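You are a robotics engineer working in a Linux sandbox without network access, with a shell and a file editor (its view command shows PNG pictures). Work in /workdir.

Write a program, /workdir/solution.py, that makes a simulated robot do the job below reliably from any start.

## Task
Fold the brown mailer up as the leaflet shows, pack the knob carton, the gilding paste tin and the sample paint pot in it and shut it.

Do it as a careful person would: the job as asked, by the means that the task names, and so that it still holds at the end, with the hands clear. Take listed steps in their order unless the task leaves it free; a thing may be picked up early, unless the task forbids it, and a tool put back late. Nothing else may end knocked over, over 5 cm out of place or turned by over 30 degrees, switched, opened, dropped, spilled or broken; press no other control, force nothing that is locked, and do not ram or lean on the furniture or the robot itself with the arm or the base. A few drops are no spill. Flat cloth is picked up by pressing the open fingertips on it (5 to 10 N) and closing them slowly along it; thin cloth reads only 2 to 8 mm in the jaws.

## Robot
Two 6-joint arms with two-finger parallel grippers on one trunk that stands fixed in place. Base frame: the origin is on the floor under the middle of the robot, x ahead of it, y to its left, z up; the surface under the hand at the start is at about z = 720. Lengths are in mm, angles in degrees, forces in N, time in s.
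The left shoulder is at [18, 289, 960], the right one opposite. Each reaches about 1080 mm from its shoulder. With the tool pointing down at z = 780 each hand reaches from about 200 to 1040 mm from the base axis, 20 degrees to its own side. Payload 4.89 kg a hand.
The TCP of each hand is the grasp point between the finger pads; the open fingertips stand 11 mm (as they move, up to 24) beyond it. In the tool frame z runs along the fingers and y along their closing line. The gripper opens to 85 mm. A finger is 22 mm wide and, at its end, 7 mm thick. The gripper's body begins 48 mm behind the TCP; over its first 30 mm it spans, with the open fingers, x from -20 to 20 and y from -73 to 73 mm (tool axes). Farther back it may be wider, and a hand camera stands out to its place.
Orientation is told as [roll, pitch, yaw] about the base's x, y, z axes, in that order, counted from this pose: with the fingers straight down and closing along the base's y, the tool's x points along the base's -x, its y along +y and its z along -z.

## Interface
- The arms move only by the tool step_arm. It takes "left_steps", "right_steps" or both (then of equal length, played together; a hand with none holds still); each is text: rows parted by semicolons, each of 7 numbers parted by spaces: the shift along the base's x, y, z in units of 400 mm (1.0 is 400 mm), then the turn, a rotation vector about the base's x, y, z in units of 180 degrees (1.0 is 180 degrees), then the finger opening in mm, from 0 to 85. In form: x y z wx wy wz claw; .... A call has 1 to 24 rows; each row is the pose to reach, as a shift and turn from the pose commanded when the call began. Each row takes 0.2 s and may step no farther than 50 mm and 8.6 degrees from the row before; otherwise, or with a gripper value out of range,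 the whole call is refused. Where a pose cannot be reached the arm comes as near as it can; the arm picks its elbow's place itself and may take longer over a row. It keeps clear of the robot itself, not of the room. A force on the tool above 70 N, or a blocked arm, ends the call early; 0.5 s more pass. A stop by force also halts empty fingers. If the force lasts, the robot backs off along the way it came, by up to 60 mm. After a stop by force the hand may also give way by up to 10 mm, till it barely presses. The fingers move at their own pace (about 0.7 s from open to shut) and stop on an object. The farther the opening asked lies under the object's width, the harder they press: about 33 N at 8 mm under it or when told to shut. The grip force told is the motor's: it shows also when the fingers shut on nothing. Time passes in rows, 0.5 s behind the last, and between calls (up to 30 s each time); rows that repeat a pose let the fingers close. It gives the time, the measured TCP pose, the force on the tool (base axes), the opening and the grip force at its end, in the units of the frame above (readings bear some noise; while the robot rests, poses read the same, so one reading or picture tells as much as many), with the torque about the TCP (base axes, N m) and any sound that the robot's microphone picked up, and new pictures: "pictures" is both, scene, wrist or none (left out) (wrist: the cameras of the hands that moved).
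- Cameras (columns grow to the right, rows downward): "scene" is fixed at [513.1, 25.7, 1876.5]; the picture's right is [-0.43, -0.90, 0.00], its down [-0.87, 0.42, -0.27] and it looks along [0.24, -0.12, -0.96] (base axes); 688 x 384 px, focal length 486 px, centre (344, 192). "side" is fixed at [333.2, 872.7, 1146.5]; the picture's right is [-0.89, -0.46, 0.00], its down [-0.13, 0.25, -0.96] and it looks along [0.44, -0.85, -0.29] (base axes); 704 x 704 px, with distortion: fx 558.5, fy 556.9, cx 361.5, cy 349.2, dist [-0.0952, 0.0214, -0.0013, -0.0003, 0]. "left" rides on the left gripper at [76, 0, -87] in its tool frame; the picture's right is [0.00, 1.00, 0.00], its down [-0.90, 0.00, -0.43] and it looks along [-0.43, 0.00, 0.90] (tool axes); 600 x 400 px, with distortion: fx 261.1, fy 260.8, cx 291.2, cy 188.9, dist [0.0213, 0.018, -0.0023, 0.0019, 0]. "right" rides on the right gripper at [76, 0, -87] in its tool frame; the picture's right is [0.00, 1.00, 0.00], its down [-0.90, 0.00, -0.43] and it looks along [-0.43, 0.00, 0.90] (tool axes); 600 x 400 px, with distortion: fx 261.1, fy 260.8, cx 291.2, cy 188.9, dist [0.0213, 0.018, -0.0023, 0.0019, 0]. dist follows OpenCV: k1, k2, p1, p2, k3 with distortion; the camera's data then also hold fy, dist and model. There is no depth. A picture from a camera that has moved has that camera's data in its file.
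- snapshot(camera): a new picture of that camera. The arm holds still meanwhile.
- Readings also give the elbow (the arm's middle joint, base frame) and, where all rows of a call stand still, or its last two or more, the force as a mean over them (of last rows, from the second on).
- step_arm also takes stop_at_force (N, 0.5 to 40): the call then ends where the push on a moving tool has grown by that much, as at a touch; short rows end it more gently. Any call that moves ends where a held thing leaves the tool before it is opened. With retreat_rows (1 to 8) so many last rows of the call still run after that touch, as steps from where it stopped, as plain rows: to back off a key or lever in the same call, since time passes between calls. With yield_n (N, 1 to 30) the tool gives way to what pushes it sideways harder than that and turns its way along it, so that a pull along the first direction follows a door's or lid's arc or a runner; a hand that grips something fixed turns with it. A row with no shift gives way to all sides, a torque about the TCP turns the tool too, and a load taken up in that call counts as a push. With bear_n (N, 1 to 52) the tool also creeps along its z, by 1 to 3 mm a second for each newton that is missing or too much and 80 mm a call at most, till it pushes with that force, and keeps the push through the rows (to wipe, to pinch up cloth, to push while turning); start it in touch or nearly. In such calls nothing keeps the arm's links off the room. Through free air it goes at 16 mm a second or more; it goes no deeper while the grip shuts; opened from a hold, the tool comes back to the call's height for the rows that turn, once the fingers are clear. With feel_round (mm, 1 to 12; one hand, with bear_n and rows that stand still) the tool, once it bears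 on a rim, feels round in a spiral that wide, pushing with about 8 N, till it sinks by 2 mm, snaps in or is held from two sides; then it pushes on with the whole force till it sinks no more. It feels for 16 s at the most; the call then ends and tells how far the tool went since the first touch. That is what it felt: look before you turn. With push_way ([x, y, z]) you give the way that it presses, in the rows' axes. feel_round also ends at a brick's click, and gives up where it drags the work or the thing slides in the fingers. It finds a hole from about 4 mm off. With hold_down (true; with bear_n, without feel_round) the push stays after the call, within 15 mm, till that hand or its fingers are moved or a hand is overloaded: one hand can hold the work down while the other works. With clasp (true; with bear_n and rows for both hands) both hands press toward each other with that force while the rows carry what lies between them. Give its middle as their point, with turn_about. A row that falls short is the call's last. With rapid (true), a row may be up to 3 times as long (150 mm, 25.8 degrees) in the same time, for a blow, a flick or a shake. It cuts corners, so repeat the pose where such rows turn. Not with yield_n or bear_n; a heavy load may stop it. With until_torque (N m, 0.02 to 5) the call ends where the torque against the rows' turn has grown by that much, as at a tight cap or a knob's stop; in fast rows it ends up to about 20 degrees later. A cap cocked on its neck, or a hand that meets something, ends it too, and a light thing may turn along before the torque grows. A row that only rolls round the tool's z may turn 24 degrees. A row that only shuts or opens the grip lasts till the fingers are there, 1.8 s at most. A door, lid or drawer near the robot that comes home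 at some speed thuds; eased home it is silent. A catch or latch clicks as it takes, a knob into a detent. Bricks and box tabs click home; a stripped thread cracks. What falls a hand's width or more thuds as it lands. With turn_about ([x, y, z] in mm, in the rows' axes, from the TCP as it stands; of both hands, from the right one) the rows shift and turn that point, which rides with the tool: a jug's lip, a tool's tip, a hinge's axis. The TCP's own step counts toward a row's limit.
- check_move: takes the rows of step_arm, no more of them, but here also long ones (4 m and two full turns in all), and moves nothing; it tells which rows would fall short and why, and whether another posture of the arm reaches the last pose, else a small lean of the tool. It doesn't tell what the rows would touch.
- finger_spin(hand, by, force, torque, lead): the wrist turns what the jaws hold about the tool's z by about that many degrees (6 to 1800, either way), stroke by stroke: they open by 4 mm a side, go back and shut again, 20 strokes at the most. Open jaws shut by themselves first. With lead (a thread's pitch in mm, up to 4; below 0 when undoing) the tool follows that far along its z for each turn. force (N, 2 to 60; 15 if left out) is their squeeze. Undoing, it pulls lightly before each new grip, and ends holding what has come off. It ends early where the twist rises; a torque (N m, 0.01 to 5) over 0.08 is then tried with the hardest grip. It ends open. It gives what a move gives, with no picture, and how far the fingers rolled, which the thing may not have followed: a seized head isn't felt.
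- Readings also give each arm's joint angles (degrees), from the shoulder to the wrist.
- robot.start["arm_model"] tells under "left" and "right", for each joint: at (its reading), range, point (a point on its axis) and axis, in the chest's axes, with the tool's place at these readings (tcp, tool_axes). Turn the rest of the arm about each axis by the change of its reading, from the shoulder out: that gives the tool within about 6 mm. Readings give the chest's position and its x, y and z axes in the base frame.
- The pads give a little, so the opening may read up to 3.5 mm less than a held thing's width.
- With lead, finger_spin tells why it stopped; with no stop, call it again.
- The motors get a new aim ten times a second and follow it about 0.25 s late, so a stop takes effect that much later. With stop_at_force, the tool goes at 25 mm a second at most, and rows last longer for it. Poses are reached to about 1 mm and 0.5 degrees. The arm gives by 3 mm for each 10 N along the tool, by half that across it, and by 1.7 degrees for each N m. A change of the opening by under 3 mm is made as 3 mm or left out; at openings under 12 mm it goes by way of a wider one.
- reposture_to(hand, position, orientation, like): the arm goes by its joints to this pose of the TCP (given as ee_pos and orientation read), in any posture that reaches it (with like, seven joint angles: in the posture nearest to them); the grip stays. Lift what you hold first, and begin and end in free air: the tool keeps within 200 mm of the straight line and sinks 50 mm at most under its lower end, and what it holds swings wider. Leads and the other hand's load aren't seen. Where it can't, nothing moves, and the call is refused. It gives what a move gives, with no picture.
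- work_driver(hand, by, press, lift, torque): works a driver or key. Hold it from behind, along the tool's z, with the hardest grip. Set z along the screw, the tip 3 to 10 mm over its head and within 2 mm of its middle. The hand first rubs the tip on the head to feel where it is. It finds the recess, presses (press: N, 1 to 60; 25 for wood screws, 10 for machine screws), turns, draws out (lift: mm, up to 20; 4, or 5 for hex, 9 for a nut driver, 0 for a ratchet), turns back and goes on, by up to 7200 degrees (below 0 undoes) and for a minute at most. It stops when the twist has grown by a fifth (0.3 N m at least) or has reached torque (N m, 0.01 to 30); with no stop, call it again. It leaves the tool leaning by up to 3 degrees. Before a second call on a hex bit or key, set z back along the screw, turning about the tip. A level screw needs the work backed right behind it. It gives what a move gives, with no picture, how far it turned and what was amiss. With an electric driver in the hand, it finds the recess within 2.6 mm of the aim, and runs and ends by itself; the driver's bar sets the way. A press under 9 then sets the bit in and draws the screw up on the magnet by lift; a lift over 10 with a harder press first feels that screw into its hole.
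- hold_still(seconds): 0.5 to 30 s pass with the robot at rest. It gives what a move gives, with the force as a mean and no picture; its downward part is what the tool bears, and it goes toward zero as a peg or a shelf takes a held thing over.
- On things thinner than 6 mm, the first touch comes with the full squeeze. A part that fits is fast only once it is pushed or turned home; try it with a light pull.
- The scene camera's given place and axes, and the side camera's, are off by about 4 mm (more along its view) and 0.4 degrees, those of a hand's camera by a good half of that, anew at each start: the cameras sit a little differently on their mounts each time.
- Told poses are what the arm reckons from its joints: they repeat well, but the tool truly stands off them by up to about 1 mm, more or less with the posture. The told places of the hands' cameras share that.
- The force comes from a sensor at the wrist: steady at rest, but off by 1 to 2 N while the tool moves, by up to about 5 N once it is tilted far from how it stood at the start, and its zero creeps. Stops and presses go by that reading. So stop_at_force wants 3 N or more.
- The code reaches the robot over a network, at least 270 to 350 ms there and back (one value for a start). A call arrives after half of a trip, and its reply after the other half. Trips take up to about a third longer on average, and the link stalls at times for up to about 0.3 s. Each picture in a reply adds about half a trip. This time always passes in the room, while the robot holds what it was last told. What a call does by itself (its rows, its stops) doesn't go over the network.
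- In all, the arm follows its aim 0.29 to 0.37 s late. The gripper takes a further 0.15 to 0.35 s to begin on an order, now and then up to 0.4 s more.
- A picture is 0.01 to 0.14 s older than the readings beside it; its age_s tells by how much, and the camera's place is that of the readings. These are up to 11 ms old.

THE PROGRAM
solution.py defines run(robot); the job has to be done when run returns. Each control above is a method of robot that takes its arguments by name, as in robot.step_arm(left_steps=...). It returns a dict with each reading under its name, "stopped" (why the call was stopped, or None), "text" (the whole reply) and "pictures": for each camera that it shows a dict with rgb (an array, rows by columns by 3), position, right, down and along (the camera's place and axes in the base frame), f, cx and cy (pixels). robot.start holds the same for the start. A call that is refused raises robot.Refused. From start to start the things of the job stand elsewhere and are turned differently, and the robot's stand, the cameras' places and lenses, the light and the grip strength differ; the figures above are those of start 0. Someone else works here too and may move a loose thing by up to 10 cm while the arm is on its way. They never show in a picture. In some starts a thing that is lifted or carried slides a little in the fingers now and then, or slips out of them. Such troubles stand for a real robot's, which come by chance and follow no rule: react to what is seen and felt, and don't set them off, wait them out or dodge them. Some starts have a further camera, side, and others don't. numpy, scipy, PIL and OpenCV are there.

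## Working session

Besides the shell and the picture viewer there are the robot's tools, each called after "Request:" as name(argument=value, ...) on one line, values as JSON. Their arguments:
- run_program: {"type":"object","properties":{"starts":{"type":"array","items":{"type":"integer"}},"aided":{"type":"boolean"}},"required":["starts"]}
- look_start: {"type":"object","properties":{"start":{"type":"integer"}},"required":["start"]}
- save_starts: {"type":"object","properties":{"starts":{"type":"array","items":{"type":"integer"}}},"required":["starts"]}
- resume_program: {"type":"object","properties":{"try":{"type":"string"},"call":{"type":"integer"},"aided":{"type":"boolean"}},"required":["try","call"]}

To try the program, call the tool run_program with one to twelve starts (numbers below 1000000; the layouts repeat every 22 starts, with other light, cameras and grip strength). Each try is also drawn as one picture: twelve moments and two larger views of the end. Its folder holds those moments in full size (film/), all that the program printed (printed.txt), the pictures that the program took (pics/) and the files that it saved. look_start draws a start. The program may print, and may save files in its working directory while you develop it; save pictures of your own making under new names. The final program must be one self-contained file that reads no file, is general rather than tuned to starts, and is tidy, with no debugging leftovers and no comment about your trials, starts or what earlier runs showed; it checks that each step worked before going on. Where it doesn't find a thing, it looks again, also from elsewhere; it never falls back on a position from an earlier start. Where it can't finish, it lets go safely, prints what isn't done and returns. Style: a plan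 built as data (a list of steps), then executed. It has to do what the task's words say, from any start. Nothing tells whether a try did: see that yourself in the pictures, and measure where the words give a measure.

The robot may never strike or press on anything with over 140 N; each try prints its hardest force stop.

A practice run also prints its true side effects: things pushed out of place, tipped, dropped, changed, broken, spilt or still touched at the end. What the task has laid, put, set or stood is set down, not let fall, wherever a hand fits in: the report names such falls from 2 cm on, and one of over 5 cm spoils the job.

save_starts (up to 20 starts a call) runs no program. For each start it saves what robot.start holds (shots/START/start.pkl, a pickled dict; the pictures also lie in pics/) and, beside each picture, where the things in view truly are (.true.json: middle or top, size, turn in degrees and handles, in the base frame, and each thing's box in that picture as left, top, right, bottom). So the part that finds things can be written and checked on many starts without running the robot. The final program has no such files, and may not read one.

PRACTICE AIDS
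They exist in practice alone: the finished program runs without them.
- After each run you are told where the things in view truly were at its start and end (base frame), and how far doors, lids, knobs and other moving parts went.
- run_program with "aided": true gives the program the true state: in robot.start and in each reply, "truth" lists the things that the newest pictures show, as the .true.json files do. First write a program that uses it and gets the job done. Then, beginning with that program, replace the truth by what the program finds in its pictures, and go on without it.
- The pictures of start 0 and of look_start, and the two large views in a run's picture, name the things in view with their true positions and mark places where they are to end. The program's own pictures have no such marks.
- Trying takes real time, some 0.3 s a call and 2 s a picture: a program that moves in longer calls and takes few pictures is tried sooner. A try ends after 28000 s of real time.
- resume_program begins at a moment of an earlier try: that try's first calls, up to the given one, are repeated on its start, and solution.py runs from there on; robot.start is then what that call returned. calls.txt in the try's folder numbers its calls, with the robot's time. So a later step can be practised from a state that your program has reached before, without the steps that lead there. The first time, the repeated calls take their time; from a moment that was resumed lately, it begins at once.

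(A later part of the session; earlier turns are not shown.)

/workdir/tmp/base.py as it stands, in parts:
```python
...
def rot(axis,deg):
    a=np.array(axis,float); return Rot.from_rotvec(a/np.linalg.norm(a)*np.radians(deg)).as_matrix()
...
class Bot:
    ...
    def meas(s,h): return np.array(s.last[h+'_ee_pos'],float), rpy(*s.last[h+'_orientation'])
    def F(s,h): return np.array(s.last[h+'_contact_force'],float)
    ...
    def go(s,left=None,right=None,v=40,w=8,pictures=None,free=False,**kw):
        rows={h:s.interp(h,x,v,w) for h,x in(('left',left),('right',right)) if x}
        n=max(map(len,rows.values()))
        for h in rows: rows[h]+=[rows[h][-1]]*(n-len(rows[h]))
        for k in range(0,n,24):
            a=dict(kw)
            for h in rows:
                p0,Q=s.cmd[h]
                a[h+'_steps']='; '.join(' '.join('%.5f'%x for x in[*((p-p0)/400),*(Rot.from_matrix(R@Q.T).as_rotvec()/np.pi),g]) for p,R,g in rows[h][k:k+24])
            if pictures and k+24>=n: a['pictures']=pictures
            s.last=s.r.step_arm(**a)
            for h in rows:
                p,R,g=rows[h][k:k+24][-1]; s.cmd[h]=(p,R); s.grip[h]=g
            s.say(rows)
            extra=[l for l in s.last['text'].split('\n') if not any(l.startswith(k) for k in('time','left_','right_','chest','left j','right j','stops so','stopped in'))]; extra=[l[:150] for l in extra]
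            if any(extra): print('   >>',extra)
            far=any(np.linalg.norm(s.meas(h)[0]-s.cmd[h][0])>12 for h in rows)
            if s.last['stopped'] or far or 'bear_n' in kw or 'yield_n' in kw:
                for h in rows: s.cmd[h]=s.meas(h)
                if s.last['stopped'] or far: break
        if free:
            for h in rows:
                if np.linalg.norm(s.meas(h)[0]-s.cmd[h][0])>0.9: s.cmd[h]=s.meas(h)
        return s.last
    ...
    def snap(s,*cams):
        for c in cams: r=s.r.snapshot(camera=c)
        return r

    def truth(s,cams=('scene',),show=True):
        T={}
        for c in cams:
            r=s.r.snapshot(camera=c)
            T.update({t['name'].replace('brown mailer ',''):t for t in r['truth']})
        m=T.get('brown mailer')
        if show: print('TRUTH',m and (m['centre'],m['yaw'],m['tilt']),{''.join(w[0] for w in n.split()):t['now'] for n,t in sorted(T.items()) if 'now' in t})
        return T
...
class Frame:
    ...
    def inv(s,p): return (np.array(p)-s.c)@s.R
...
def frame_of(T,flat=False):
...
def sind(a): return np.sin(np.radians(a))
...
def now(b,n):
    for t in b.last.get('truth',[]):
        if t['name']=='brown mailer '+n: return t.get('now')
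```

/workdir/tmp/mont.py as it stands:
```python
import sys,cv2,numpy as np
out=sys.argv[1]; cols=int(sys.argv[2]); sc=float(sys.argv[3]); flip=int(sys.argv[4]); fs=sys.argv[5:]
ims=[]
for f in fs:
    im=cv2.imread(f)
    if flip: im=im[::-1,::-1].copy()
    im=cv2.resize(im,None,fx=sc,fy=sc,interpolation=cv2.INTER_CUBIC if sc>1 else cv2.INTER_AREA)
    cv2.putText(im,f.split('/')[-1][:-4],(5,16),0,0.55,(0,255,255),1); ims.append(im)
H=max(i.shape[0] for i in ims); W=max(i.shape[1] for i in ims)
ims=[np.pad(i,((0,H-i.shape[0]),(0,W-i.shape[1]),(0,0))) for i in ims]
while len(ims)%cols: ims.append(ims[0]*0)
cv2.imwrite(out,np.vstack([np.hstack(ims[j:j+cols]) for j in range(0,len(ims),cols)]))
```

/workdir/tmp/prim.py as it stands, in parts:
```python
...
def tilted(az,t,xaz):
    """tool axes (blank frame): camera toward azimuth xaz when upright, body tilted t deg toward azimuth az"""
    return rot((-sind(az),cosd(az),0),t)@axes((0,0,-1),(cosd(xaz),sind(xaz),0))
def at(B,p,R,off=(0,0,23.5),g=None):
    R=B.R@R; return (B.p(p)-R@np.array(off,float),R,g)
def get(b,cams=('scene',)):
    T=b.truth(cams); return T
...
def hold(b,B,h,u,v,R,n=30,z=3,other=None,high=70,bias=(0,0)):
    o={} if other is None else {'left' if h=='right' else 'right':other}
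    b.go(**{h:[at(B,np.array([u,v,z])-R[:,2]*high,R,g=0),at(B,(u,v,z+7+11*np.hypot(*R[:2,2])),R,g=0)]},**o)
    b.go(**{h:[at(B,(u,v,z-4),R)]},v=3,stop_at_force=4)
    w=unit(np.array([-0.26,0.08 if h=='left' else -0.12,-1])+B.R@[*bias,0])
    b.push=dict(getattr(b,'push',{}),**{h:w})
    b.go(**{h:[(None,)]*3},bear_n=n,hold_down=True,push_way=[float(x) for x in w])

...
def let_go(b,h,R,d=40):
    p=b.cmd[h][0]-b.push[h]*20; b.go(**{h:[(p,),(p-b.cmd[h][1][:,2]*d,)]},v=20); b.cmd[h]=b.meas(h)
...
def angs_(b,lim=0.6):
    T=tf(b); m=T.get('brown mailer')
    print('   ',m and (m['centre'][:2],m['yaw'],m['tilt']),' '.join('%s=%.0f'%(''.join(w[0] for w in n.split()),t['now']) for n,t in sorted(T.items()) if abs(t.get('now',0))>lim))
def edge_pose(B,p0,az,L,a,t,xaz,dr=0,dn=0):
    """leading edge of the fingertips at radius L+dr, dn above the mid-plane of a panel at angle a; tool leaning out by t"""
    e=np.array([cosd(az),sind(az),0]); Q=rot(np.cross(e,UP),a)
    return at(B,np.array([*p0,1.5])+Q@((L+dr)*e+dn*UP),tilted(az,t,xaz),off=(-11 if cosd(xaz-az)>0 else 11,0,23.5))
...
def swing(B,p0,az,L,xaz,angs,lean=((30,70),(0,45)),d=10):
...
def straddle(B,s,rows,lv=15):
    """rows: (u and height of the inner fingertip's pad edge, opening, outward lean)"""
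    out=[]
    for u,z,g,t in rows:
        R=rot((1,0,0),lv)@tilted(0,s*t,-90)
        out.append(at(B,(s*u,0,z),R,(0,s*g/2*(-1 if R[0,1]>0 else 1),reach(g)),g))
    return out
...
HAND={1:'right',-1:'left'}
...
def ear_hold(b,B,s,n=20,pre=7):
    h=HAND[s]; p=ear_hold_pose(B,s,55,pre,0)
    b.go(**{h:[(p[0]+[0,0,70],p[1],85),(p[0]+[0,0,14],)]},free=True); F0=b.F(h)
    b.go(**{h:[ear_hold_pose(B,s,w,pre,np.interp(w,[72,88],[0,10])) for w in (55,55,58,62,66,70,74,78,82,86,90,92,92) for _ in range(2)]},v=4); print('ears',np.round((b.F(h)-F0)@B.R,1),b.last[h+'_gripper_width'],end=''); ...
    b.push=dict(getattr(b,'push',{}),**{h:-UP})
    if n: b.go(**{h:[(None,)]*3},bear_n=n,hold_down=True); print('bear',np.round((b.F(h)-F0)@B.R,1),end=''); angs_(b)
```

Request:
resume_program(try="029_start0", call=86, aided=true)

```text
start 0: the program ran to its end; ended at 289 s after 36 calls; force stops 0; side effects: order box right back ear is still touched; order box left inner is still touched; order box right front ear is still touched; order box left roll is still touched; picture: runs/034_start0/film.png
truly, at the start (base frame, mm): brown mailer middle [739.0, -103.0, 721.0], turned -107.0 degrees; knob carton middle [803.0, -414.0, 743.0], turned 97.0 degrees; brown mailer inside top [743.0, -104.0, 723.0], turned -107.0 degrees; gilding paste tin middle [719.0, -425.0, 739.0], turned 97.0 degrees; sample paint pot middle [635.0, -436.0, 745.0], turned 97.0 degrees; brown mailer left front ear middle [693.0, 32.0, 721.0], turned to -0.0 degrees (shut 90.0, open 0.0); brown mailer left wall top middle [785.0, 45.0, 721.0], turned to 0.0 degrees (shut 90.0, open 0.0); brown mailer left inner wall middle [795.0, 75.0, 721.0], turned to 0.0 degrees (shut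 90.0, open 0.0); brown mailer left outer wall middle [776.0, 14.0, 721.0], turned to -0.0 degrees (shut 90.0, open 0.0); brown mailer front wall middle [658.0, -78.0, 721.0], turned to 0.0 degrees (shut 90.0, open 0.0); brown mailer right inner wall middle [683.0, -281.0, 721.0], turned to 0.0 degrees (shut 90.0, open 0.0); brown mailer left back ear middle [854.0, -19.0, 721.0], turned to 0.0 degrees (shut 90.0, open 0.0); order board middle [719.0, -425.0, 724.0], turned 97.0 degrees; brown mailer right wall top middle [692.0, -251.0, 721.0], turned to 0.0 degrees (shut 90.0, open 0.0); brown mailer right front ear middle [624.0, -187.0, 721.0], turned to -0.0 degrees (shut 90.0, open 0.0); brown mailer right outer wall middle [702.0, -220.0, 721.0], turned to -0.0 degrees (shut 90.0, open 0.0)
truly, at the end (base frame, mm): brown mailer middle [542.0, 8.0, 721.0], turned -89.0 degrees; knob carton middle [803.0, -414.0, 743.0], turned 97.0 degrees; brown mailer inside top [546.0, 8.0, 723.0], turned -89.0 degrees; gilding paste tin middle [719.0, -425.0, 739.0], turned 97.0 degrees; sample paint pot middle [635.0, -436.0, 745.0], turned 97.0 degrees; brown mailer left wall top middle [541.0, 102.0, 781.0], turned to 58.3 degrees (shut 90.0, open 0.0); brown mailer left inner wall middle [541.0, 83.0, 759.0], turned to 91.3 degrees (shut 90.0, open 0.0); brown mailer left outer wall middle [541.0, 103.0, 751.0], turned to 87.2 degrees (shut 90.0, open 0.0); brown mailer left front ear middle [510.0, 98.0, 748.0], turned to 89.4 degrees (shut 90.0, open 0.0); brown mailer right back ear middle [575.0, -88.0, 749.0], turned to 73.0 degrees (shut 90.0, open 0.0); brown mailer left back ear middle [572.0, 99.0, 748.0], turned to 89.4 degrees (shut 90.0, open 0.0); brown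 mailer right front ear middle [511.0, -87.0, 748.0], turned to 77.0 degrees (shut 90.0, open 0.0); brown mailer right outer wall middle [543.0, -114.0, 722.0], turned to 0.1 degrees (shut 90.0, open 0.0); brown mailer right lid wing middle [598.0, -94.0, 835.0], turned to -0.4 degrees (shut 90.0, open 0.0); brown mailer right wall top middle [543.0, -146.0, 722.0], turned to 0.5 degrees (shut 90.0, open 0.0); brown mailer left lid wing middle [595.0, 112.0, 835.0], turned to 1.4 degrees (shut 90.0, open 0.0)
truly, parts that move: brown mailer left front ear turns from 90 (shut) to 0 (open) degrees: -0 at the start, -0 to 90 on the way, 89.4 at the end; brown mailer left wall top turns from 90 (shut) to 0 (open) degrees: 0 at the start, -0.7 to 69.2 on the way, 58.3 at the end; brown mailer left inner wall turns from 90 (shut) to 0 (open) degrees: 0 at the start, 0 to 103.6 on the way, 91.3 at the end; brown mailer left outer wall turns from 90 (shut) to 0 (open) degrees: -0 at the start, -0 to 90.5 on the way, 87.2 at the end; brown mailer front wall turns from 90 (shut) to 0 (open) degrees: 0 at the start, 0 to 92.5 on the way, 91.5 at the end; brown mailer right inner wall turns from 90 (shut) to 0 (open) degrees: 0 at the start, 0 to 0 on the way, 0 at the end; brown mailer left back ear turns from 90 (shut) to 0 (open) degrees: 0 at the start, 0 to 90.1 on the way, 89.4 at the end; brown mailer right wall top turns from 90 (shut) to 0 (open) degrees: 0 at the start, 0 to 0.5 on the way, 0.5 at the end
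fe=83
[-166.   -5.   78.] [-10.4  -3.1  10.2] 0.0 None    ([542.0, 3.0], -90.0, 0) lbe=88 lfe=88 liw=22 low=46 lwt=5 rbe=79 rfe=83
[-135.   -5.   84.] [-1.2 -0.5  0.2] 0.0 None    ([542.0, 3.0], -90.0, 0) lbe=89 lfe=89 liw=20 low=68 lwt=4 rbe=80 rfe=83
[-113.   -6.   93.] [-3.   0.5  0.1] 0.0 None    ([542.0, 3.0], -90.0, 0) lbe=89 lfe=89 liw=20 llw=-3 low=84 lwt=4 rbe=80 rfe=83
[-101.   -6.   98.] [-3.5  0.8 -0.1] 0.0 None    ([542.0, 3.0], -90.0, 0) lbe=90 lfe=90 liw=24 llw=-5 low=88 lwt=6 rbe=80 rfe=83
[-93.  -6.  97.] [-8.4  1.1  2.6] 0.0 None    ([542.0, 3.0], -90.0, 0) lbe=90 lfe=90 liw=30 llw=-6 low=90 lwt=13 rbe=80 rfe=83
[-88.  -6.  94.] [-9.5 -0.8  8.7] 0.0 None    ([542.0, 2.0], -90.0, 0) lbe=90 lfe=90 liw=33 llw=-4 low=90 lwt=27 rbe=80 rfe=83
[-84.  -6.  89.] [-5.4 -0.6 11. ] 0.0 None    ([542.0, 2.0], -90.0, 0) lbe=90 lfe=90 liw=26 llw=-3 low=90 lwt=63 rbe=80 rfe=83
[-82.  -5.  88.] [-9.1 -2.5 20.8] 0.0 None    ([542.0, 2.0], -90.0, 0) lbe=90 lfe=90 liw=28 llw=-3 low=90 lwt=66 rbe=80 rfe=83
[-80.  -5.  88.] [-12.8  -2.9  29.5] 0.0 None    ([542.0, 2.0], -90.0, 0) lbe=90 lfe=90 liw=26 llw=-3 low=90 lwt=68 rbe=80 rfe=83
[-68.  -7.  74.] [0.9 0.4 8.2] 0.0 None    ([542.0, 2.0], -90.0, 0) lbe=90 lfe=90 liw=72 llw=-1 low=90 lwt=68 rbe=80 rfe=83
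[-58.  -7.  73.] [-1.8  0.2  2.1] 0.0 None    ([542.0, 2.0], -90.0, 0) fw=92 lbe=90 lfe=90 liw=58 low=89 lwt=66 rbe=80 rfe=83
[-71.  -5.  80.] [0.8 0.7 2.1] 41.1 None    ([542.0, 4.0], -90.0, 0) lbe=89 lfe=89 liw=58 llw=-1 low=83 lwt=66 rbe=78 rfe=81
[-75.  -4.  71.] [-1.3  1.5  5.7] 53.2 None    ([542.0, 4.0], -90.0, 0) lbe=89 lfe=89 liw=49 llw=-1 low=82 lwt=69 rbe=77 rfe=81
[-74.  -5.  65.] [0.6 2.6 6.4] 48.8 None    ([542.0, 4.0], -90.0, 0) lbe=89 lfe=89 liw=57 llw=-1 low=83 lwt=68 rbe=77 rfe=81
[-78.  -5.  56.] [ 4.6  2.6 12.1] 41.1 None    ([542.0, 4.0], -90.0, 0) lbe=89 lfe=89 liw=93 llw=-1 low=86 lwt=49 rbe=77 rfe=81
[-79.  -5.  54.] [13.2  3.  17.3] 39.3 None    ([542.0, 4.0], -90.0, 0) lbe=89 lfe=89 liw=98 llw=2 low=87 lwt=48 rbe=77 rfe=81
[-82.  -5.  52.] [16.7  1.1 17.5] 37.6 None    ([542.0, 7.0], -90.0, 0) lbe=89 lfe=89 liw=101 llw=6 low=87 lwt=49 rbe=75 rfe=79
[-84.  -5.  51.] [14.9  1.1 12.8] 36.7 None    ([542.0, 8.0], -89.0, 0) lbe=89 lfe=89 liw=104 llw=5 low=88 lwt=51 rbe=73 rfe=77
[-85.  -5.  51.] [13.8  2.1 12.8] 35.5 None    ([542.0, 8.0], -89.0, 0) lbe=89 lfe=89 liw=103 llw=5 low=88 lwt=53 rbe=73 rfe=77
    ([542.0, 8.0], -89.0, 0) lbe=89 lfe=89 liw=93 llw=1 low=87 lwt=57 rbe=73 rfe=77
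```

```bash
cd /workdir; head -12 runs/034_start0/printed.txt; cd runs/034_start0/pics; ls; python ../../../tmp/mont.py /workdir/tmp/m.png 2 1 0 $(ls *left.png | tail -2); tail -24 ../log.txt
```

```text
[-0.8 -0.2 -0.9]    ([542.0, 3.0], -90.0, 0) bw=56 fw=64 lbe=87 lfe=88 liw=28 low=86 lwt=8 rbe=79 rfe=83
    ([542.0, 3.0], -90.0, 0) bw=56 fw=64 lbe=84 lfe=87 liw=17 low=43 l=1 rbe=79 rfe=83
frame [541.7   2.8] -89.9
    ([542.0, 3.0], -90.0, 0) bw=56 fw=64 lbe=84 lfe=87 liw=17 lwt=1 l=1 rbe=79 rfe=83 rlw=1
ears [1.1 0.6 5.3] 16.3    ([542.0, 3.0], -90.0, 0) bw=90 fw=90 liw=17 lwt=1 l=1 rbe=79 rfe=83 rlw=1
bear [ 2.3 -0.5 18.8]    ([542.0, 3.0], -90.0, 0) bw=92 fw=92 liw=17 lwt=1 l=-3 rbe=79 rfe=83
    ([542.0, 3.0], -90.0, 0) bw=92 fw=92 liw=17 low=41 lwt=1 rbe=79 rfe=83
[-166.   -5.   78.] [-10.4  -3.1  10.2] 0.0 None    ([542.0, 3.0], -90.0, 0) lbe=88 lfe=88 liw=22 low=46 lwt=5 rbe=79 rfe=83
[-135.   -5.   84.] [-1.2 -0.5  0.2] 0.0 None    ([542.0, 3.0], -90.0, 0) lbe=89 lfe=89 liw=20 low=68 lwt=4 rbe=80 rfe=83
[-113.   -6.   93.] [-3.   0.5  0.1] 0.0 None    ([542.0, 3.0], -90.0, 0) lbe=89 lfe=89 liw=20 llw=-3 low=84 lwt=4 rbe=80 rfe=83
[-101.   -6.   98.] [-3.5  0.8 -0.1] 0.0 None    ([542.0, 3.0], -90.0, 0) lbe=90 lfe=90 liw=24 llw=-5 low=88 lwt=6 rbe=80 rfe=83
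[-93.  -6.  97.] [-8.4  1.1  2.6] 0.0 None    ([542.0, 3.0], -90.0, 0) lbe=90 lfe=90 liw=30 llw=-6 low=90 lwt=13 rbe=80 rfe=83
115_scene.json
115_scene.png
124_scene.json
124_scene.png
153_left.json
153_left.png
155_left.json
155_left.png
156_scene.json
156_scene.png
t241.6/77 r [542.6, -91.4, 789.9] [-10.0, 0.0, 89.9] err [0.4 0.8 3.4] F [-0.8, 0.0, 5.9] w 18.4 0.0  
t243.7/82 r [541.8, -91.9, 788.5] [-10.3, -0.1, 89.9] err [0.2 0.3 3.1] F [0.1, -0.7, 5.6] w 16.3 0.1  
t245.3/87 r [544.9, -91.9, 785.3] [-10.8, -0.1, 89.9] err [ 3.3  0.3 -0.1] F [-1.0, -1.9, 19.1] w 17.2 0.0  
t250.1/100 l [535.9, 204.8, 794.9] [-30.0, -14.9, 0.1] err [-0.2  0.2  0.2] F [-0.9, -1.0, -0.7] w 0.0 24.3  
t252.4/107 l [536.6, 168.4, 798.3] [-30.0, -14.9, 0.4] err [0.5 3.8 3.6] F [-4.0, 9.4, 9.5] w 0.0 24.0  
t254.5/113 l [536.2, 138.0, 804.0] [-25.0, -15.1, 0.1] err [0.2 0.3 0.4] F [-1.4, 0.2, -0.5] w 0.0 23.4  
t256.6/120 l [535.9, 115.4, 813.0] [-15.1, -15.2, 0.3] err [0.3 0.5 1.1] F [-0.4, 2.0, -0.6] w 0.0 23.8  
t258.2/125 l [535.8, 104.0, 817.8] [-8.0, -15.1, -0.1] err [0.3 0.9 0.3] F [-0.1, 2.5, -0.8] w 0.0 23.9  
t259.8/129 l [535.5, 95.6, 817.3] [-2.7, -15.1, 0.1] err [0.  2.6 1.6] F [0.2, 7.4, 1.9] w 0.0 24.0  
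t261.3/133 l [535.5, 91.0, 814.2] [0.2, -15.1, -0.2] err [0.  2.2 3.5] F [-1.7, 8.5, 8.0] w 0.0 23.3  
t262.7/138 l [535.5, 86.9, 809.3] [0.0, -15.1, -0.1] err [0.  1.1 4.6] F [-1.5, 4.4, 10.3] w 0.0 22.7  
t264.2/142 l [536.1, 84.8, 808.5] [0.2, -15.2, -0.1] err [0.6 2.  8.8] F [-3.4, 8.1, 20.1] w 0.0 22.9  
t265.7/147 l [536.3, 82.7, 807.9] [0.3, -15.3, -0.1] err [ 0.8  2.9 12.2] F [-3.8, 11.8, 28.8] w 0.0 22.6  
t267.3/151 l [534.9, 71.0, 793.9] [-0.5, -14.7, 0.0] err [-0.6 -3.8 -8.8] F [-0.5, -1.9, 7.5] w 0.0 23.7  
t269.0/156 l [534.8, 60.6, 792.8] [-0.4, -14.6, 0.1] err [ -0.7  -2.2 -11.9] F [-0.7, 0.8, 1.4] w 0.0 24.2  
t270.7/161 l [536.4, 74.1, 800.4] [-5.0, -15.0, 0.2] err [ 0.  -0.6  0.9] F [-0.2, -1.8, 1.4] w 41.1 0.1  
t273.0/167 l [537.4, 77.8, 790.9] [-4.9, -15.1, 0.3] err [0.5 0.3 1.3] F [0.6, 0.3, 5.0] w 53.2 0.6  
t275.2/173 l [536.7, 77.0, 785.2] [0.2, -15.4, 0.0] err [ 0.6 -0.8  2.7] F [1.7, -1.6, 5.7] w 48.8 0.4  
t276.9/178 l [536.9, 80.8, 776.4] [-0.4, -15.2, 0.3] err [ 1.1 -2.   4.7] F [1.7, -5.6, 11.4] w 41.1 2.3  
t279.1/184 l [536.8, 81.6, 774.2] [-0.6, -15.4, 0.3] err [ 1.2 -5.2  7.8] F [2.1, -14.2, 16.6] w 39.3 7.0  
t281.2/190 l [536.7, 84.4, 772.5] [-1.0, -15.1, 0.4] err [ 1.2 -6.4  7.7] F [0.2, -17.7, 16.8] w 37.6 7.5  
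t282.7/195 l [536.3, 87.3, 770.7] [-0.4, -15.3, 0.4] err [ 0.8 -5.5  6. ] F [0.2, -15.9, 12.1] w 36.7 3.6  
t284.1/199 l [536.2, 87.8, 770.8] [-0.6, -14.9, 0.5] err [ 0.7 -5.   6.1] F [1.2, -14.8, 12.1] w 35.5 5.1  
t287.6/212 l [534.7, 86.6, 775.4] [-0.5, -15.1, 0.5] err [-0.8 -6.2 10.7] F [-2.5, -1.5, 6.4] w 35.2 1.5 stopped in row 1 (left hand): the held thing left the tool;  
```

View /workdir/tmp/m.png

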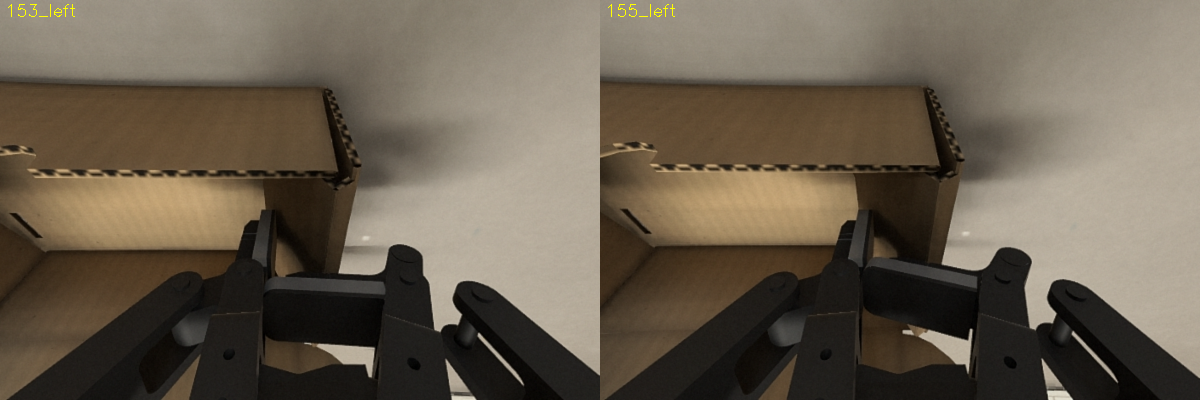

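```bash
cd /workdir; sed -i 's/far=any(np.linalg.norm(s.meas(h)\[0\]-s.cmd\[h\]\[0\])>12 for h in rows)/far=any(np.linalg.norm(s.meas(h)[0]-s.cmd[h][0])>30 for h in rows)/' tmp/base.py
cat > tmp/p7.py <<'E'
def run(robot):
    b=Bot(robot)
    B=Frame((542,3.3),-89.4)
    hold(b,B,'right',20,0,tilted(0,5,-90),n=40,bias=(-0.15,0),high=100)
    s=-1; h='left'; az=180
    p0=(s*93.3,0); k=dict(lean=((0,50),(18,40)),d=20)
    b.go(**{h:[edge_pose(B,p0,az,120,0,18,az,12,60),edge_pose(B,p0,az,120,0,18,az,12,8)]},free=True)
    b.go(**{h:swing(B,p0,az,120,az,[3,12,18,25],**k)+swing(B,p0,az,112,az,[40,55,70,85,98,98],**k)},v=14)
    b.go(**{h:swing(B,p0,az,112,az,[80,65,50],**k)+[at(B,(s*230,0,130),tilted(az,20,az))]},v=25,free=True)
    let_go(b,'right',None,100)
    B=frame_of(b.truth(show=False))
    ear_hold(b,B,1,n=20)
    if b.F('right')[2]<10: return
    def do(rows):
        for p in straddle(B,-1,rows):
            b.go(left=[p,p],v=8); print(np.round(B.inv(b.meas('left')[0])[::2]),np.round((b.F('left')-F0)@B.R),b.last['left_gripper_width'],b.last.get('sound') or '',*['%s=%.0f'%(n.split()[1][0],now(b,n) or 0) for n in('left outer wall','left wall top','left inner wall','front wall')])
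    b.go(left=straddle(B,-1,[(200,130,0,25),(190,78,0,25)]),free=True); F0=b.F('left')
    do([(150,77,0,25),(120,76,0,20),(100,75,0,10),(89,73,0,3),(86,68,0,0),(83,62,0,0),(82,56,0,0)])
    b.go(right=[(b.meas('right')[0]+[0,0,3],)]*2,v=4); print(b.F('right'))
    do([(82,55,0,0),(82,50,0,0)]); b.snap('left')
    do([(78,62,0,0),(68,69,0,0),(58,70,50,0),(50,60,52,0),(50,50,52,0),(54,40,48,0),(62,30,38,0),(70,24,28,0),(78,22,20,0),(90,22,0,0),(90,22,0,0)])
    b.snap('left')
    b.go(left=[(None,None,30)]*3); angs_(b)
    b.snap('left','scene')
E
cat tmp/base.py tmp/prim.py tmp/p7.py > solution.py
```

```text
(no output)
```

Request:
resume_program(try="029_start0", call=86, aided=true)

```text
start 0: the program ran to its end; ended at 291 s after 39 calls; force stops 0; side effects: order box right front ear is still touched; order box right back ear is still touched; order box left inner is still touched; order box right dust is still touched; picture: runs/035_start0/film.png
truly, at the start (base frame, mm): brown mailer middle [739.0, -103.0, 721.0], turned -107.0 degrees; knob carton middle [803.0, -414.0, 743.0], turned 97.0 degrees; brown mailer inside top [743.0, -104.0, 723.0], turned -107.0 degrees; gilding paste tin middle [719.0, -425.0, 739.0], turned 97.0 degrees; sample paint pot middle [635.0, -436.0, 745.0], turned 97.0 degrees; brown mailer left front ear middle [693.0, 32.0, 721.0], turned to -0.0 degrees (shut 90.0, open 0.0); brown mailer left wall top middle [785.0, 45.0, 721.0], turned to 0.0 degrees (shut 90.0, open 0.0); brown mailer left inner wall middle [795.0, 75.0, 721.0], turned to 0.0 degrees (shut 90.0, open 0.0); brown mailer left outer wall middle [776.0, 14.0, 721.0], turned to -0.0 degrees (shut 90.0, open 0.0); brown mailer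 front wall middle [658.0, -78.0, 721.0], turned to 0.0 degrees (shut 90.0, open 0.0); brown mailer right inner wall middle [683.0, -281.0, 721.0], turned to 0.0 degrees (shut 90.0, open 0.0); brown mailer left back ear middle [854.0, -19.0, 721.0], turned to 0.0 degrees (shut 90.0, open 0.0); order board middle [719.0, -425.0, 724.0], turned 97.0 degrees; brown mailer right wall top middle [692.0, -251.0, 721.0], turned to 0.0 degrees (shut 90.0, open 0.0); brown mailer right front ear middle [624.0, -187.0, 721.0], turned to -0.0 degrees (shut 90.0, open 0.0); brown mailer right outer wall middle [702.0, -220.0, 721.0], turned to -0.0 degrees (shut 90.0, open 0.0)
truly, at the end (base frame, mm): brown mailer middle [542.0, 3.0, 721.0], turned -90.0 degrees; knob carton middle [803.0, -414.0, 743.0], turned 97.0 degrees; brown mailer inside top [546.0, 3.0, 723.0], turned -90.0 degrees; gilding paste tin middle [719.0, -425.0, 739.0], turned 97.0 degrees; sample paint pot middle [635.0, -436.0, 745.0], turned 97.0 degrees; brown mailer left inner wall middle [542.0, 83.0, 755.0], turned to 100.2 degrees (shut 90.0, open 0.0); brown mailer left wall top middle [542.0, 94.0, 781.0], turned to 64.3 degrees (shut 90.0, open 0.0); brown mailer left outer wall middle [542.0, 96.0, 751.0], turned to 89.2 degrees (shut 90.0, open 0.0); brown mailer left front ear middle [511.0, 93.0, 749.0], turned to 89.5 degrees (shut 90.0, open 0.0); brown mailer left back ear middle [573.0, 93.0, 749.0], turned to 89.5 degrees (shut 90.0, open 0.0); brown mailer right back ear middle [573.0, -92.0, 749.0], turned to 79.9 degrees (shut 90.0, open 0.0); brown mailer right front ear middle [511.0, -90.0, 749.0], turned to 83.8 degrees (shut 90.0, open 0.0); brown mailer right outer wall middle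 [542.0, -120.0, 722.0], turned to 0.1 degrees (shut 90.0, open 0.0); brown mailer right lid wing middle [598.0, -101.0, 835.0], turned to -0.5 degrees (shut 90.0, open 0.0); brown mailer right wall top middle [542.0, -152.0, 722.0], turned to 0.5 degrees (shut 90.0, open 0.0); brown mailer left lid wing middle [598.0, 106.0, 835.0], turned to -1.4 degrees (shut 90.0, open 0.0)
truly, parts that move: brown mailer left front ear turns from 90 (shut) to 0 (open) degrees: -0 at the start, -0 to 90 on the way, 89.5 at the end; brown mailer left wall top turns from 90 (shut) to 0 (open) degrees: 0 at the start, -0.7 to 71.2 on the way, 64.3 at the end; brown mailer left inner wall turns from 90 (shut) to 0 (open) degrees: 0 at the start, 0 to 111.8 on the way, 100.2 at the end; brown mailer left outer wall turns from 90 (shut) to 0 (open) degrees: -0 at the start, -0 to 90.5 on the way, 89.2 at the end; brown mailer front wall turns from 90 (shut) to 0 (open) degrees: 0 at the start, 0 to 92.4 on the way, 92.4 at the end; brown mailer right inner wall turns from 90 (shut) to 0 (open) degrees: 0 at the start, 0 to 0 on the way, 0 at the end; brown mailer left back ear turns from 90 (shut) to 0 (open) degrees: 0 at the start, 0 to 90.1 on the way, 89.5 at the end; brown mailer right wall top turns from 90 (shut) to 0 (open) degrees: 0 at the start, 0 to 0.5 on the way, 0.5 at the end
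frame [541.7   2.8] -89.9
ears [-0.  -1.4  4.9] 16.0    ([542.0, 3.0], -90.0, 0) bw=90 fw=92 liw=17 lwt=1 l=1 rbe=79 rfe=83 rlw=1
bear [ 0.9 -1.3 13.7]    ([542.0, 3.0], -90.0, 0) bw=92 fw=92 liw=17 lwt=1 l=-3 rbe=79 rfe=83
[-160.   98.] [-1. -0. -0.] 0.0  o=55 w=2 i=17 w=0
[-128.   98.] [-1.  0.  0.] 0.0  o=73 w=3 i=19 w=0
[-105.   98.] [-3.  1.  1.] 0.0  o=86 w=5 i=23 w=0
[-92.  97.] [-8.  0.  4.] 0.0  o=90 w=14 i=31 w=0
[-88.  94.] [-8.  0. 10.] 0.0  o=90 w=28 i=33 w=0
[-84.  89.] [-5. -0. 12.] 0.0  o=90 w=62 i=26 w=0
[-83.  89.] [-9. -4. 24.] 0.0  o=90 w=66 i=27 w=0
[-0.2 -1.6 14.9]
[-84.  88.] [-9. -4. 27.] 0.0  o=90 w=68 i=26 w=0
[-84.  88.] [-11.  -6.  38.] 0.0  o=90 w=69 i=26 w=0
[-78.  88.] [-3.  2.  8.] 0.0  o=90 w=70 i=26 w=0
[-68.  92.] [-1.  1.  2.] 0.0  o=90 w=60 i=24 w=0
[-83.  90.] [-0. -0.  2.] 50.8  o=90 w=59 i=25 w=0
[-76.  81.] [-1. -1.  4.] 50.8  o=90 w=65 i=32 w=0
[-76.  71.] [-1. -1.  4.] 51.2  o=90 w=70 i=42 w=0
[-78.  62.] [-0.  1.  4.] 48.5  o=90 w=70 i=56 w=0
[-81.  52.] [ 0. -0.  3.] 38.8  o=90 w=71 i=74 w=0
[-84.  47.] [ 1. -0.  2.] 28.1  o=90 w=71 i=87 w=0
[-88.  45.] [1. 1. 2.] 20.1  o=90 w=71 i=98 w=0
[-90.  45.] [-0.  1.  1.] 9.2  o=90 w=69 i=111 w=0
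[-90.  45.] [-0.  0.  0.] 9.2  o=90 w=68 i=112 w=0
    ([542.0, 3.0], -90.0, 0) lbe=90 lfe=90 liw=100 llw=-1 low=89 lwt=64 rbe=80 rfe=84
```

```bash
cd /workdir; cat >> tmp/prim.py <<'E'
NAME={1:'right',-1:'left'}
def trace(b,B,s,rows,F0,lv=15):
    h=HAND[s]; n=NAME[s]
    for p in straddle(B,s,rows,lv):
        b.go(**{h:[p,p]},v=8); print(np.round(B.inv(b.meas(h)[0])[::2]),np.round((b.F(h)-F0)@B.R),b.last[h+'_gripper_width'],b.last.get('sound') or '',*['%.0f'%(now(b,k) or 0) for k in(n+' outer wall',n+' wall top',n+' inner wall','front wall','back wall')])
def swing_flap(b,B,s):
    h=HAND[s]; az=0 if s>0 else 180
    p0=(s*93.3,0); k=dict(lean=((0,50),(18,40)),d=20)
    b.go(**{h:[edge_pose(B,p0,az,120,0,18,az,14,60),edge_pose(B,p0,az,120,0,18,az,14,8)]},free=True)
    b.go(**{h:swing(B,p0,az,120,az,[3,12,18,25],**k)+swing(B,p0,az,112,az,[40,55,70,85,98,98],**k)},v=14); angs_(b)
    b.go(**{h:swing(B,p0,az,112,az,[80,65,50],**k)+[at(B,(s*230,0,130),tilted(az,20,az))]},v=25,free=True)
E
cat > tmp/p7.py <<'E'
def run(robot):
    b=Bot(robot)
    B=Frame((542,3.3),-89.4)
    hold(b,B,'right',20,0,tilted(0,5,-90),n=40,bias=(-0.15,0),high=100)
    swing_flap(b,B,-1)
    let_go(b,'right',None,100)
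    B=frame_of(b.truth(show=False))
    ear_hold(b,B,1,n=20)
    if b.F('right')[2]<10: return
    b.go(left=straddle(B,-1,[(200,130,0,25),(190,78,0,25)]),free=True); F0=b.F('left')
    b.go(left=straddle(B,-1,[(150,77,0,25),(120,76,0,20),(100,75,0,10),(89,73,0,3),(86,68,0,0),(83,62,0,0),(82,58,0,0),(78,62,0,0),(68,69,0,0)]),v=8)
    trace(b,B,-1,[(58,70,50,0),(50,60,52,0),(50,54,52,0)],F0)
    p=b.meas('right')[0]; b.go(right=[(p+[0,0,15],),(p+[-30,-30,80],)],v=10,free=True); angs_(b)
    trace(b,B,-1,[(50,50,52,0),(54,40,48,0),(62,30,38,0),(70,24,28,0),(78,22,20,0),(90,22,0,0),(90,22,0,0)],F0)
    b.snap('left')
    b.go(left=[(None,None,30)]*3); angs_(b)
    b.snap('left','scene')
E
cat tmp/base.py tmp/prim.py tmp/p7.py > solution.py
```

```text
(no output)
```

Request:
resume_program(try="029_start0", call=86, aided=true)

```text
start 0: the program ran to its end; ended at 279 s after 29 calls; force stops 0; side effects: order box left side is still touched; order box left inner is still touched; picture: runs/036_start0/film.png
truly, at the start (base frame, mm): brown mailer middle [739.0, -103.0, 721.0], turned -107.0 degrees; knob carton middle [803.0, -414.0, 743.0], turned 97.0 degrees; brown mailer inside top [743.0, -104.0, 723.0], turned -107.0 degrees; gilding paste tin middle [719.0, -425.0, 739.0], turned 97.0 degrees; sample paint pot middle [635.0, -436.0, 745.0], turned 97.0 degrees; brown mailer left front ear middle [693.0, 32.0, 721.0], turned to -0.0 degrees (shut 90.0, open 0.0); brown mailer left wall top middle [785.0, 45.0, 721.0], turned to 0.0 degrees (shut 90.0, open 0.0); brown mailer left inner wall middle [795.0, 75.0, 721.0], turned to 0.0 degrees (shut 90.0, open 0.0); brown mailer left outer wall middle [776.0, 14.0, 721.0],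 turned to -0.0 degrees (shut 90.0, open 0.0); brown mailer front wall middle [658.0, -78.0, 721.0], turned to 0.0 degrees (shut 90.0, open 0.0); brown mailer right inner wall middle [683.0, -281.0, 721.0], turned to 0.0 degrees (shut 90.0, open 0.0); brown mailer left back ear middle [854.0, -19.0, 721.0], turned to 0.0 degrees (shut 90.0, open 0.0); order board middle [719.0, -425.0, 724.0], turned 97.0 degrees; brown mailer right wall top middle [692.0, -251.0, 721.0], turned to 0.0 degrees (shut 90.0, open 0.0); brown mailer right front ear middle [624.0, -187.0, 721.0], turned to -0.0 degrees (shut 90.0, open 0.0); brown mailer right outer wall middle [702.0, -220.0, 721.0], turned to -0.0 degrees (shut 90.0, open 0.0)
truly, at the end (base frame, mm): brown mailer middle [542.0, 12.0, 722.0], turned -91.0 degrees; knob carton middle [803.0, -414.0, 743.0], turned 97.0 degrees; brown mailer inside top [546.0, 12.0, 723.0], turned -91.0 degrees; gilding paste tin middle [719.0, -425.0, 739.0], turned 97.0 degrees; sample paint pot middle [635.0, -436.0, 745.0], turned 97.0 degrees; brown mailer left inner wall middle [542.0, 87.0, 758.0], turned to 89.4 degrees (shut 90.0, open 0.0); brown mailer left outer wall middle [543.0, 106.0, 752.0], turned to 88.4 degrees (shut 90.0, open 0.0); brown mailer left wall top middle [543.0, 103.0, 782.0], turned to 63.8 degrees (shut 90.0, open 0.0); brown mailer left front ear middle [506.0, 103.0, 754.0], turned to 89.2 degrees (shut 90.0, open 0.0); brown mailer left back ear middle [579.0, 102.0, 754.0], turned to 89.2 degrees (shut 90.0, open 0.0); brown mailer right front ear middle [504.0, -81.0, 753.0], turned to 82.6 degrees (shut 90.0, open 0.0); brown mailer right back ear middle [578.0, -83.0, 753.0], turned to 78.6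 degrees (shut 90.0, open 0.0); brown mailer right outer wall middle [540.0, -111.0, 722.0], turned to 0.3 degrees (shut 90.0, open 0.0); brown mailer right lid wing middle [617.0, -93.0, 834.0], turned to -0.1 degrees (shut 90.0, open 0.0); brown mailer right wall top middle [540.0, -143.0, 722.0], turned to 0.5 degrees (shut 90.0, open 0.0); brown mailer front wall middle [480.0, 13.0, 750.0], turned to 80.3 degrees (shut 90.0, open 0.0)
truly, parts that move: brown mailer left front ear turns from 90 (shut) to 0 (open) degrees: -0 at the start, -0 to 90 on the way, 89.2 at the end; brown mailer left wall top turns from 90 (shut) to 0 (open) degrees: 0 at the start, -0.7 to 80.8 on the way, 63.8 at the end; brown mailer left inner wall turns from 90 (shut) to 0 (open) degrees: 0 at the start, 0 to 110.3 on the way, 89.4 at the end; brown mailer left outer wall turns from 90 (shut) to 0 (open) degrees: -0 at the start, -0 to 90.4 on the way, 88.4 at the end; brown mailer front wall turns from 90 (shut) to 0 (open) degrees: 0 at the start, 0 to 92.4 on the way, 80.3 at the end; brown mailer right inner wall turns from 90 (shut) to 0 (open) degrees: 0 at the start, 0 to 0 on the way, 0 at the end; brown mailer left back ear turns from 90 (shut) to 0 (open) degrees: 0 at the start, 0 to 90 on the way, 89.2 at the end; brown mailer right wall top turns from 90 (shut) to 0 (open) degrees: 0 at the start, 0 to 0.5 on the way, 0.5 at the end
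    ([542.0, 3.0], -90.0, 0) bw=56 fw=64 lbe=87 lfe=87 liw=28 low=86 lwt=8 rbe=79 rfe=83
frame [541.3   2.1] -90.1
ears [ 2.3 -0.8  5.4] 16.8    ([541.0, 2.0], -90.0, 0) bw=89 fw=90 liw=17 lwt=1 l=1 rbe=79 rfe=83 rlw=1
bear [ 1.  -1.8 15.6]    ([541.0, 2.0], -90.0, 0) bw=92 fw=92 liw=17 lwt=1 l=-2 rbe=79 rfe=83
[-83.  89.] [0. 0. 2.] 50.8  90 57 29 0 0
[-76.  81.] [-2. -0.  4.] 51.2  90 62 35 0 0
[-76.  74.] [-1.  1.  4.] 51.2  90 66 40 0 0
    ([541.0, 2.0], -90.0, 0) lbe=90 lfe=90 liw=41 llw=-2 low=90 lwt=68 rbe=79 rfe=83
[-76.  70.] [-1.  0.  3.] 50.8  90 70 42 0 0
[-78.  60.] [-1. -0.  3.] 47.9  90 73 53 0 0
[-81.  52.] [0. 1. 2.] 38.1  90 77 63 83 0
[-84.  47.] [-1.  1.  3.] 28.7  90 79 74 83 0
[-88.  45.] [-1. -0.  2.] 19.2  90 81 86 83 0
[-90.  46.] [-0. -0.  3.] 9.2  90 70 110 82 0
[-90.  46.] [-0. -0.  3.] 9.2  90 70 110 82 0
    ([542.0, 12.0], -91.0, 0) fw=80 lbe=89 lfe=89 liw=89 low=88 lwt=64 rbe=79 rfe=83
```

```bash
cd /workdir; tail -22 runs/036_start0/calls.txt | tr '\n' ';'; echo; tail -18 runs/036_start0/log.txt | cut -c1-130
```

```text
94 226.5 s snapshot;95 230.6 s step_arm;96 241.8 s step_arm;97 243.8 s step_arm;98 245.5 s step_arm;99 249.4 s step_arm;100 254.7 s step_arm;101 256.4 s step_arm;102 258.0 s step_arm;103 259.4 s step_arm;104 261.1 s step_arm;105 262.6 s step_arm;106 264.3 s step_arm;107 265.9 s step_arm;108 268.1 s step_arm;109 270.3 s step_arm;110 272.5 s step_arm;111 273.9 s step_arm;112 274.3 s snapshot;113 277.6 s step_arm;114 277.9 s snapshot;115 278.6 s snapshot;
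t230.6/56 r [540.8, -92.9, 800.7] [0.3, 0.0, 89.9] err [-0.3  0.  -0.1] F [0.0, 0.3, 0.6] w 85.2 0.0  
t241.8/82 r [541.4, -92.9, 789.6] [-10.0, -0.2, 89.6] err [-0.1  0.   3.1] F [-0.8, -0.7, 6.1] w 17.7 0.1  
t243.8/87 r [541.5, -92.7, 788.4] [-10.3, 0.2, 89.6] err [0.6 0.2 3. ] F [-0.8, -2.0, 6.0] w 16.8 0.1  
t245.5/91 r [542.8, -92.7, 785.8] [-10.4, 0.0, 89.6] err [1.9 0.2 0.4] F [-1.8, -0.7, 16.2] w 17.2 0.1  
t249.4/101 l [536.3, 201.7, 818.0] [-24.8, -14.9, -0.2] err [ 0.2 -0.3 -0.6] F [-1.1, -0.8, -0.3] w 0.0 23.6  
t254.7/117 l [535.7, 70.2, 811.1] [-0.1, -14.9, -0.2] err [ 0.4  0.1 -0.6] F [-0.1, 1.4, 1.3] w 0.0 23.9  
t256.4/121 l [536.9, 85.1, 809.4] [-0.4, -14.9, -0.1] err [ 0.8  0.  -0.4] F [-1.0, -1.2, 2.1] w 50.8 0.8  
t258.0/125 l [537.5, 77.6, 801.0] [-0.4, -15.0, 0.0] err [ 1.3 -0.5  1.6] F [-1.2, 0.9, 3.8] w 51.2 0.6  
t259.4/129 l [537.7, 77.7, 794.2] [-0.4, -15.0, 0.0] err [ 1.5 -0.4  0.8] F [-0.1, 0.6, 4.0] w 51.2 0.2  
t261.1/133 r [538.1, -96.7, 801.2] [-10.1, 0.1, 89.6] err [ 24.5  25.5 -64.2] F [-0.5, -0.4, -1.2] w 16.8 0.0 stopped in row 4 (ri
t262.6/136 l [536.9, 78.2, 790.1] [-0.4, -14.9, 0.0] err [0.7 0.1 0.7] F [-0.7, 0.1, 2.4] w 50.8 0.6  
t264.3/140 l [536.3, 80.0, 780.1] [-0.5, -14.9, 0.0] err [ 0.3 -0.1 -0. ] F [-1.1, -0.1, 2.8] w 47.9 0.1  
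t265.9/144 l [535.8, 83.1, 771.9] [-0.6, -14.9, 0.0] err [0.1 0.  0.5] F [-0.3, -0.9, 2.2] w 38.1 1.2  
t268.1/149 l [536.0, 86.2, 767.4] [-0.6, -14.9, 0.0] err [0.6 0.1 1. ] F [0.2, 0.1, 2.6] w 28.7 1.9  
t270.3/155 l [535.4, 90.2, 764.9] [-0.6, -14.9, 0.0] err [0.  0.1 0.1] F [-1.2, 0.1, 1.3] w 19.2 1.6  
t272.5/162 l [536.2, 92.0, 765.7] [-0.2, -15.0, 0.0] err [ 0.8 -0.1  1. ] F [-1.4, -0.7, 3.1] w 9.2 20.4  
t273.9/166 l [536.2, 92.1, 765.7] [-0.2, -15.1, 0.0] err [0.8 0.  1. ] F [-1.1, -0.6, 2.7] w 9.2 20.5  
t277.6/177 l [535.5, 92.3, 765.6] [-0.2, -15.2, 0.1] err [0.1 0.2 0.9] F [-0.5, 0.1, 0.1] w 30.8 0.6  
```

```bash
cd /workdir; cat > tmp/p7.py <<'E'
def run(robot):
    b=Bot(robot)
    B=Frame((541.3,2.1),-90.1)
    b.cmd['left']=straddle(B,-1,[(58,70,50,0)])[0][:2]; b.grip={'left':50,'right':17}; F0=np.array([-0.8,-0.3,0])
    trace(b,B,-1,[(62,60,46,0),(66,54,40,0)],F0)
    p=b.meas('right')[0]; b.go(right=[(p+[0,0,15],),(None,None,30),(p+[-30,-30,80],)],v=10,free=True); angs_(b)
    trace(b,B,-1,[(71,49,31,0),(75,45,24,0),(79,40,18,0),(82,35,15,0),(84,30,12,0),(85,26,9,0)],F0)
    b.snap('left')
    print('lean')
    for t in (4,8,12,16):
        R=rot((1,0,0),15)@tilted(0,t,-90); g=9+36*sind(t)
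        p=at(B,(-95,0,60-t/5),R,(0,(-1 if R[0,1]>0 else 1)*g/2,23.5-36),0)
        b.go(left=[p,p],v=8); print(t,np.round((b.F('left')-F0)@B.R),b.last['left_gripper_width'],b.last.get('sound'),end=''); angs_(b)
    b.snap('left')
    b.go(left=[(None,None,40)]*3); angs_(b)
E
cat tmp/base.py tmp/prim.py tmp/p7.py > solution.py; cd tmp; python - <<'E'
exec(open('base.py').read()); exec(open('prim.py').read())
B=Frame((0,0),0)
t=12;R=rot((1,0,0),15)@tilted(0,t,-90); g=9+36*sind(t)
print(R.round(2))
p=at(B,(-95,0,60-t/5),R,(0,(-1 if R[0,1]>0 else 1)*g/2,23.5-36),0)
for y in(-g/2,g/2): print(B.inv(p[0]+p[1]@[0,y,23.5]))
E
```

```text
[[ 0.   -0.98 -0.21]
 [-0.97 -0.05  0.25]
 [-0.26  0.2  -0.94]]
[-86.36023289  10.00094923  20.27594934]
[-102.48482087    9.11387621   23.58655094]
```

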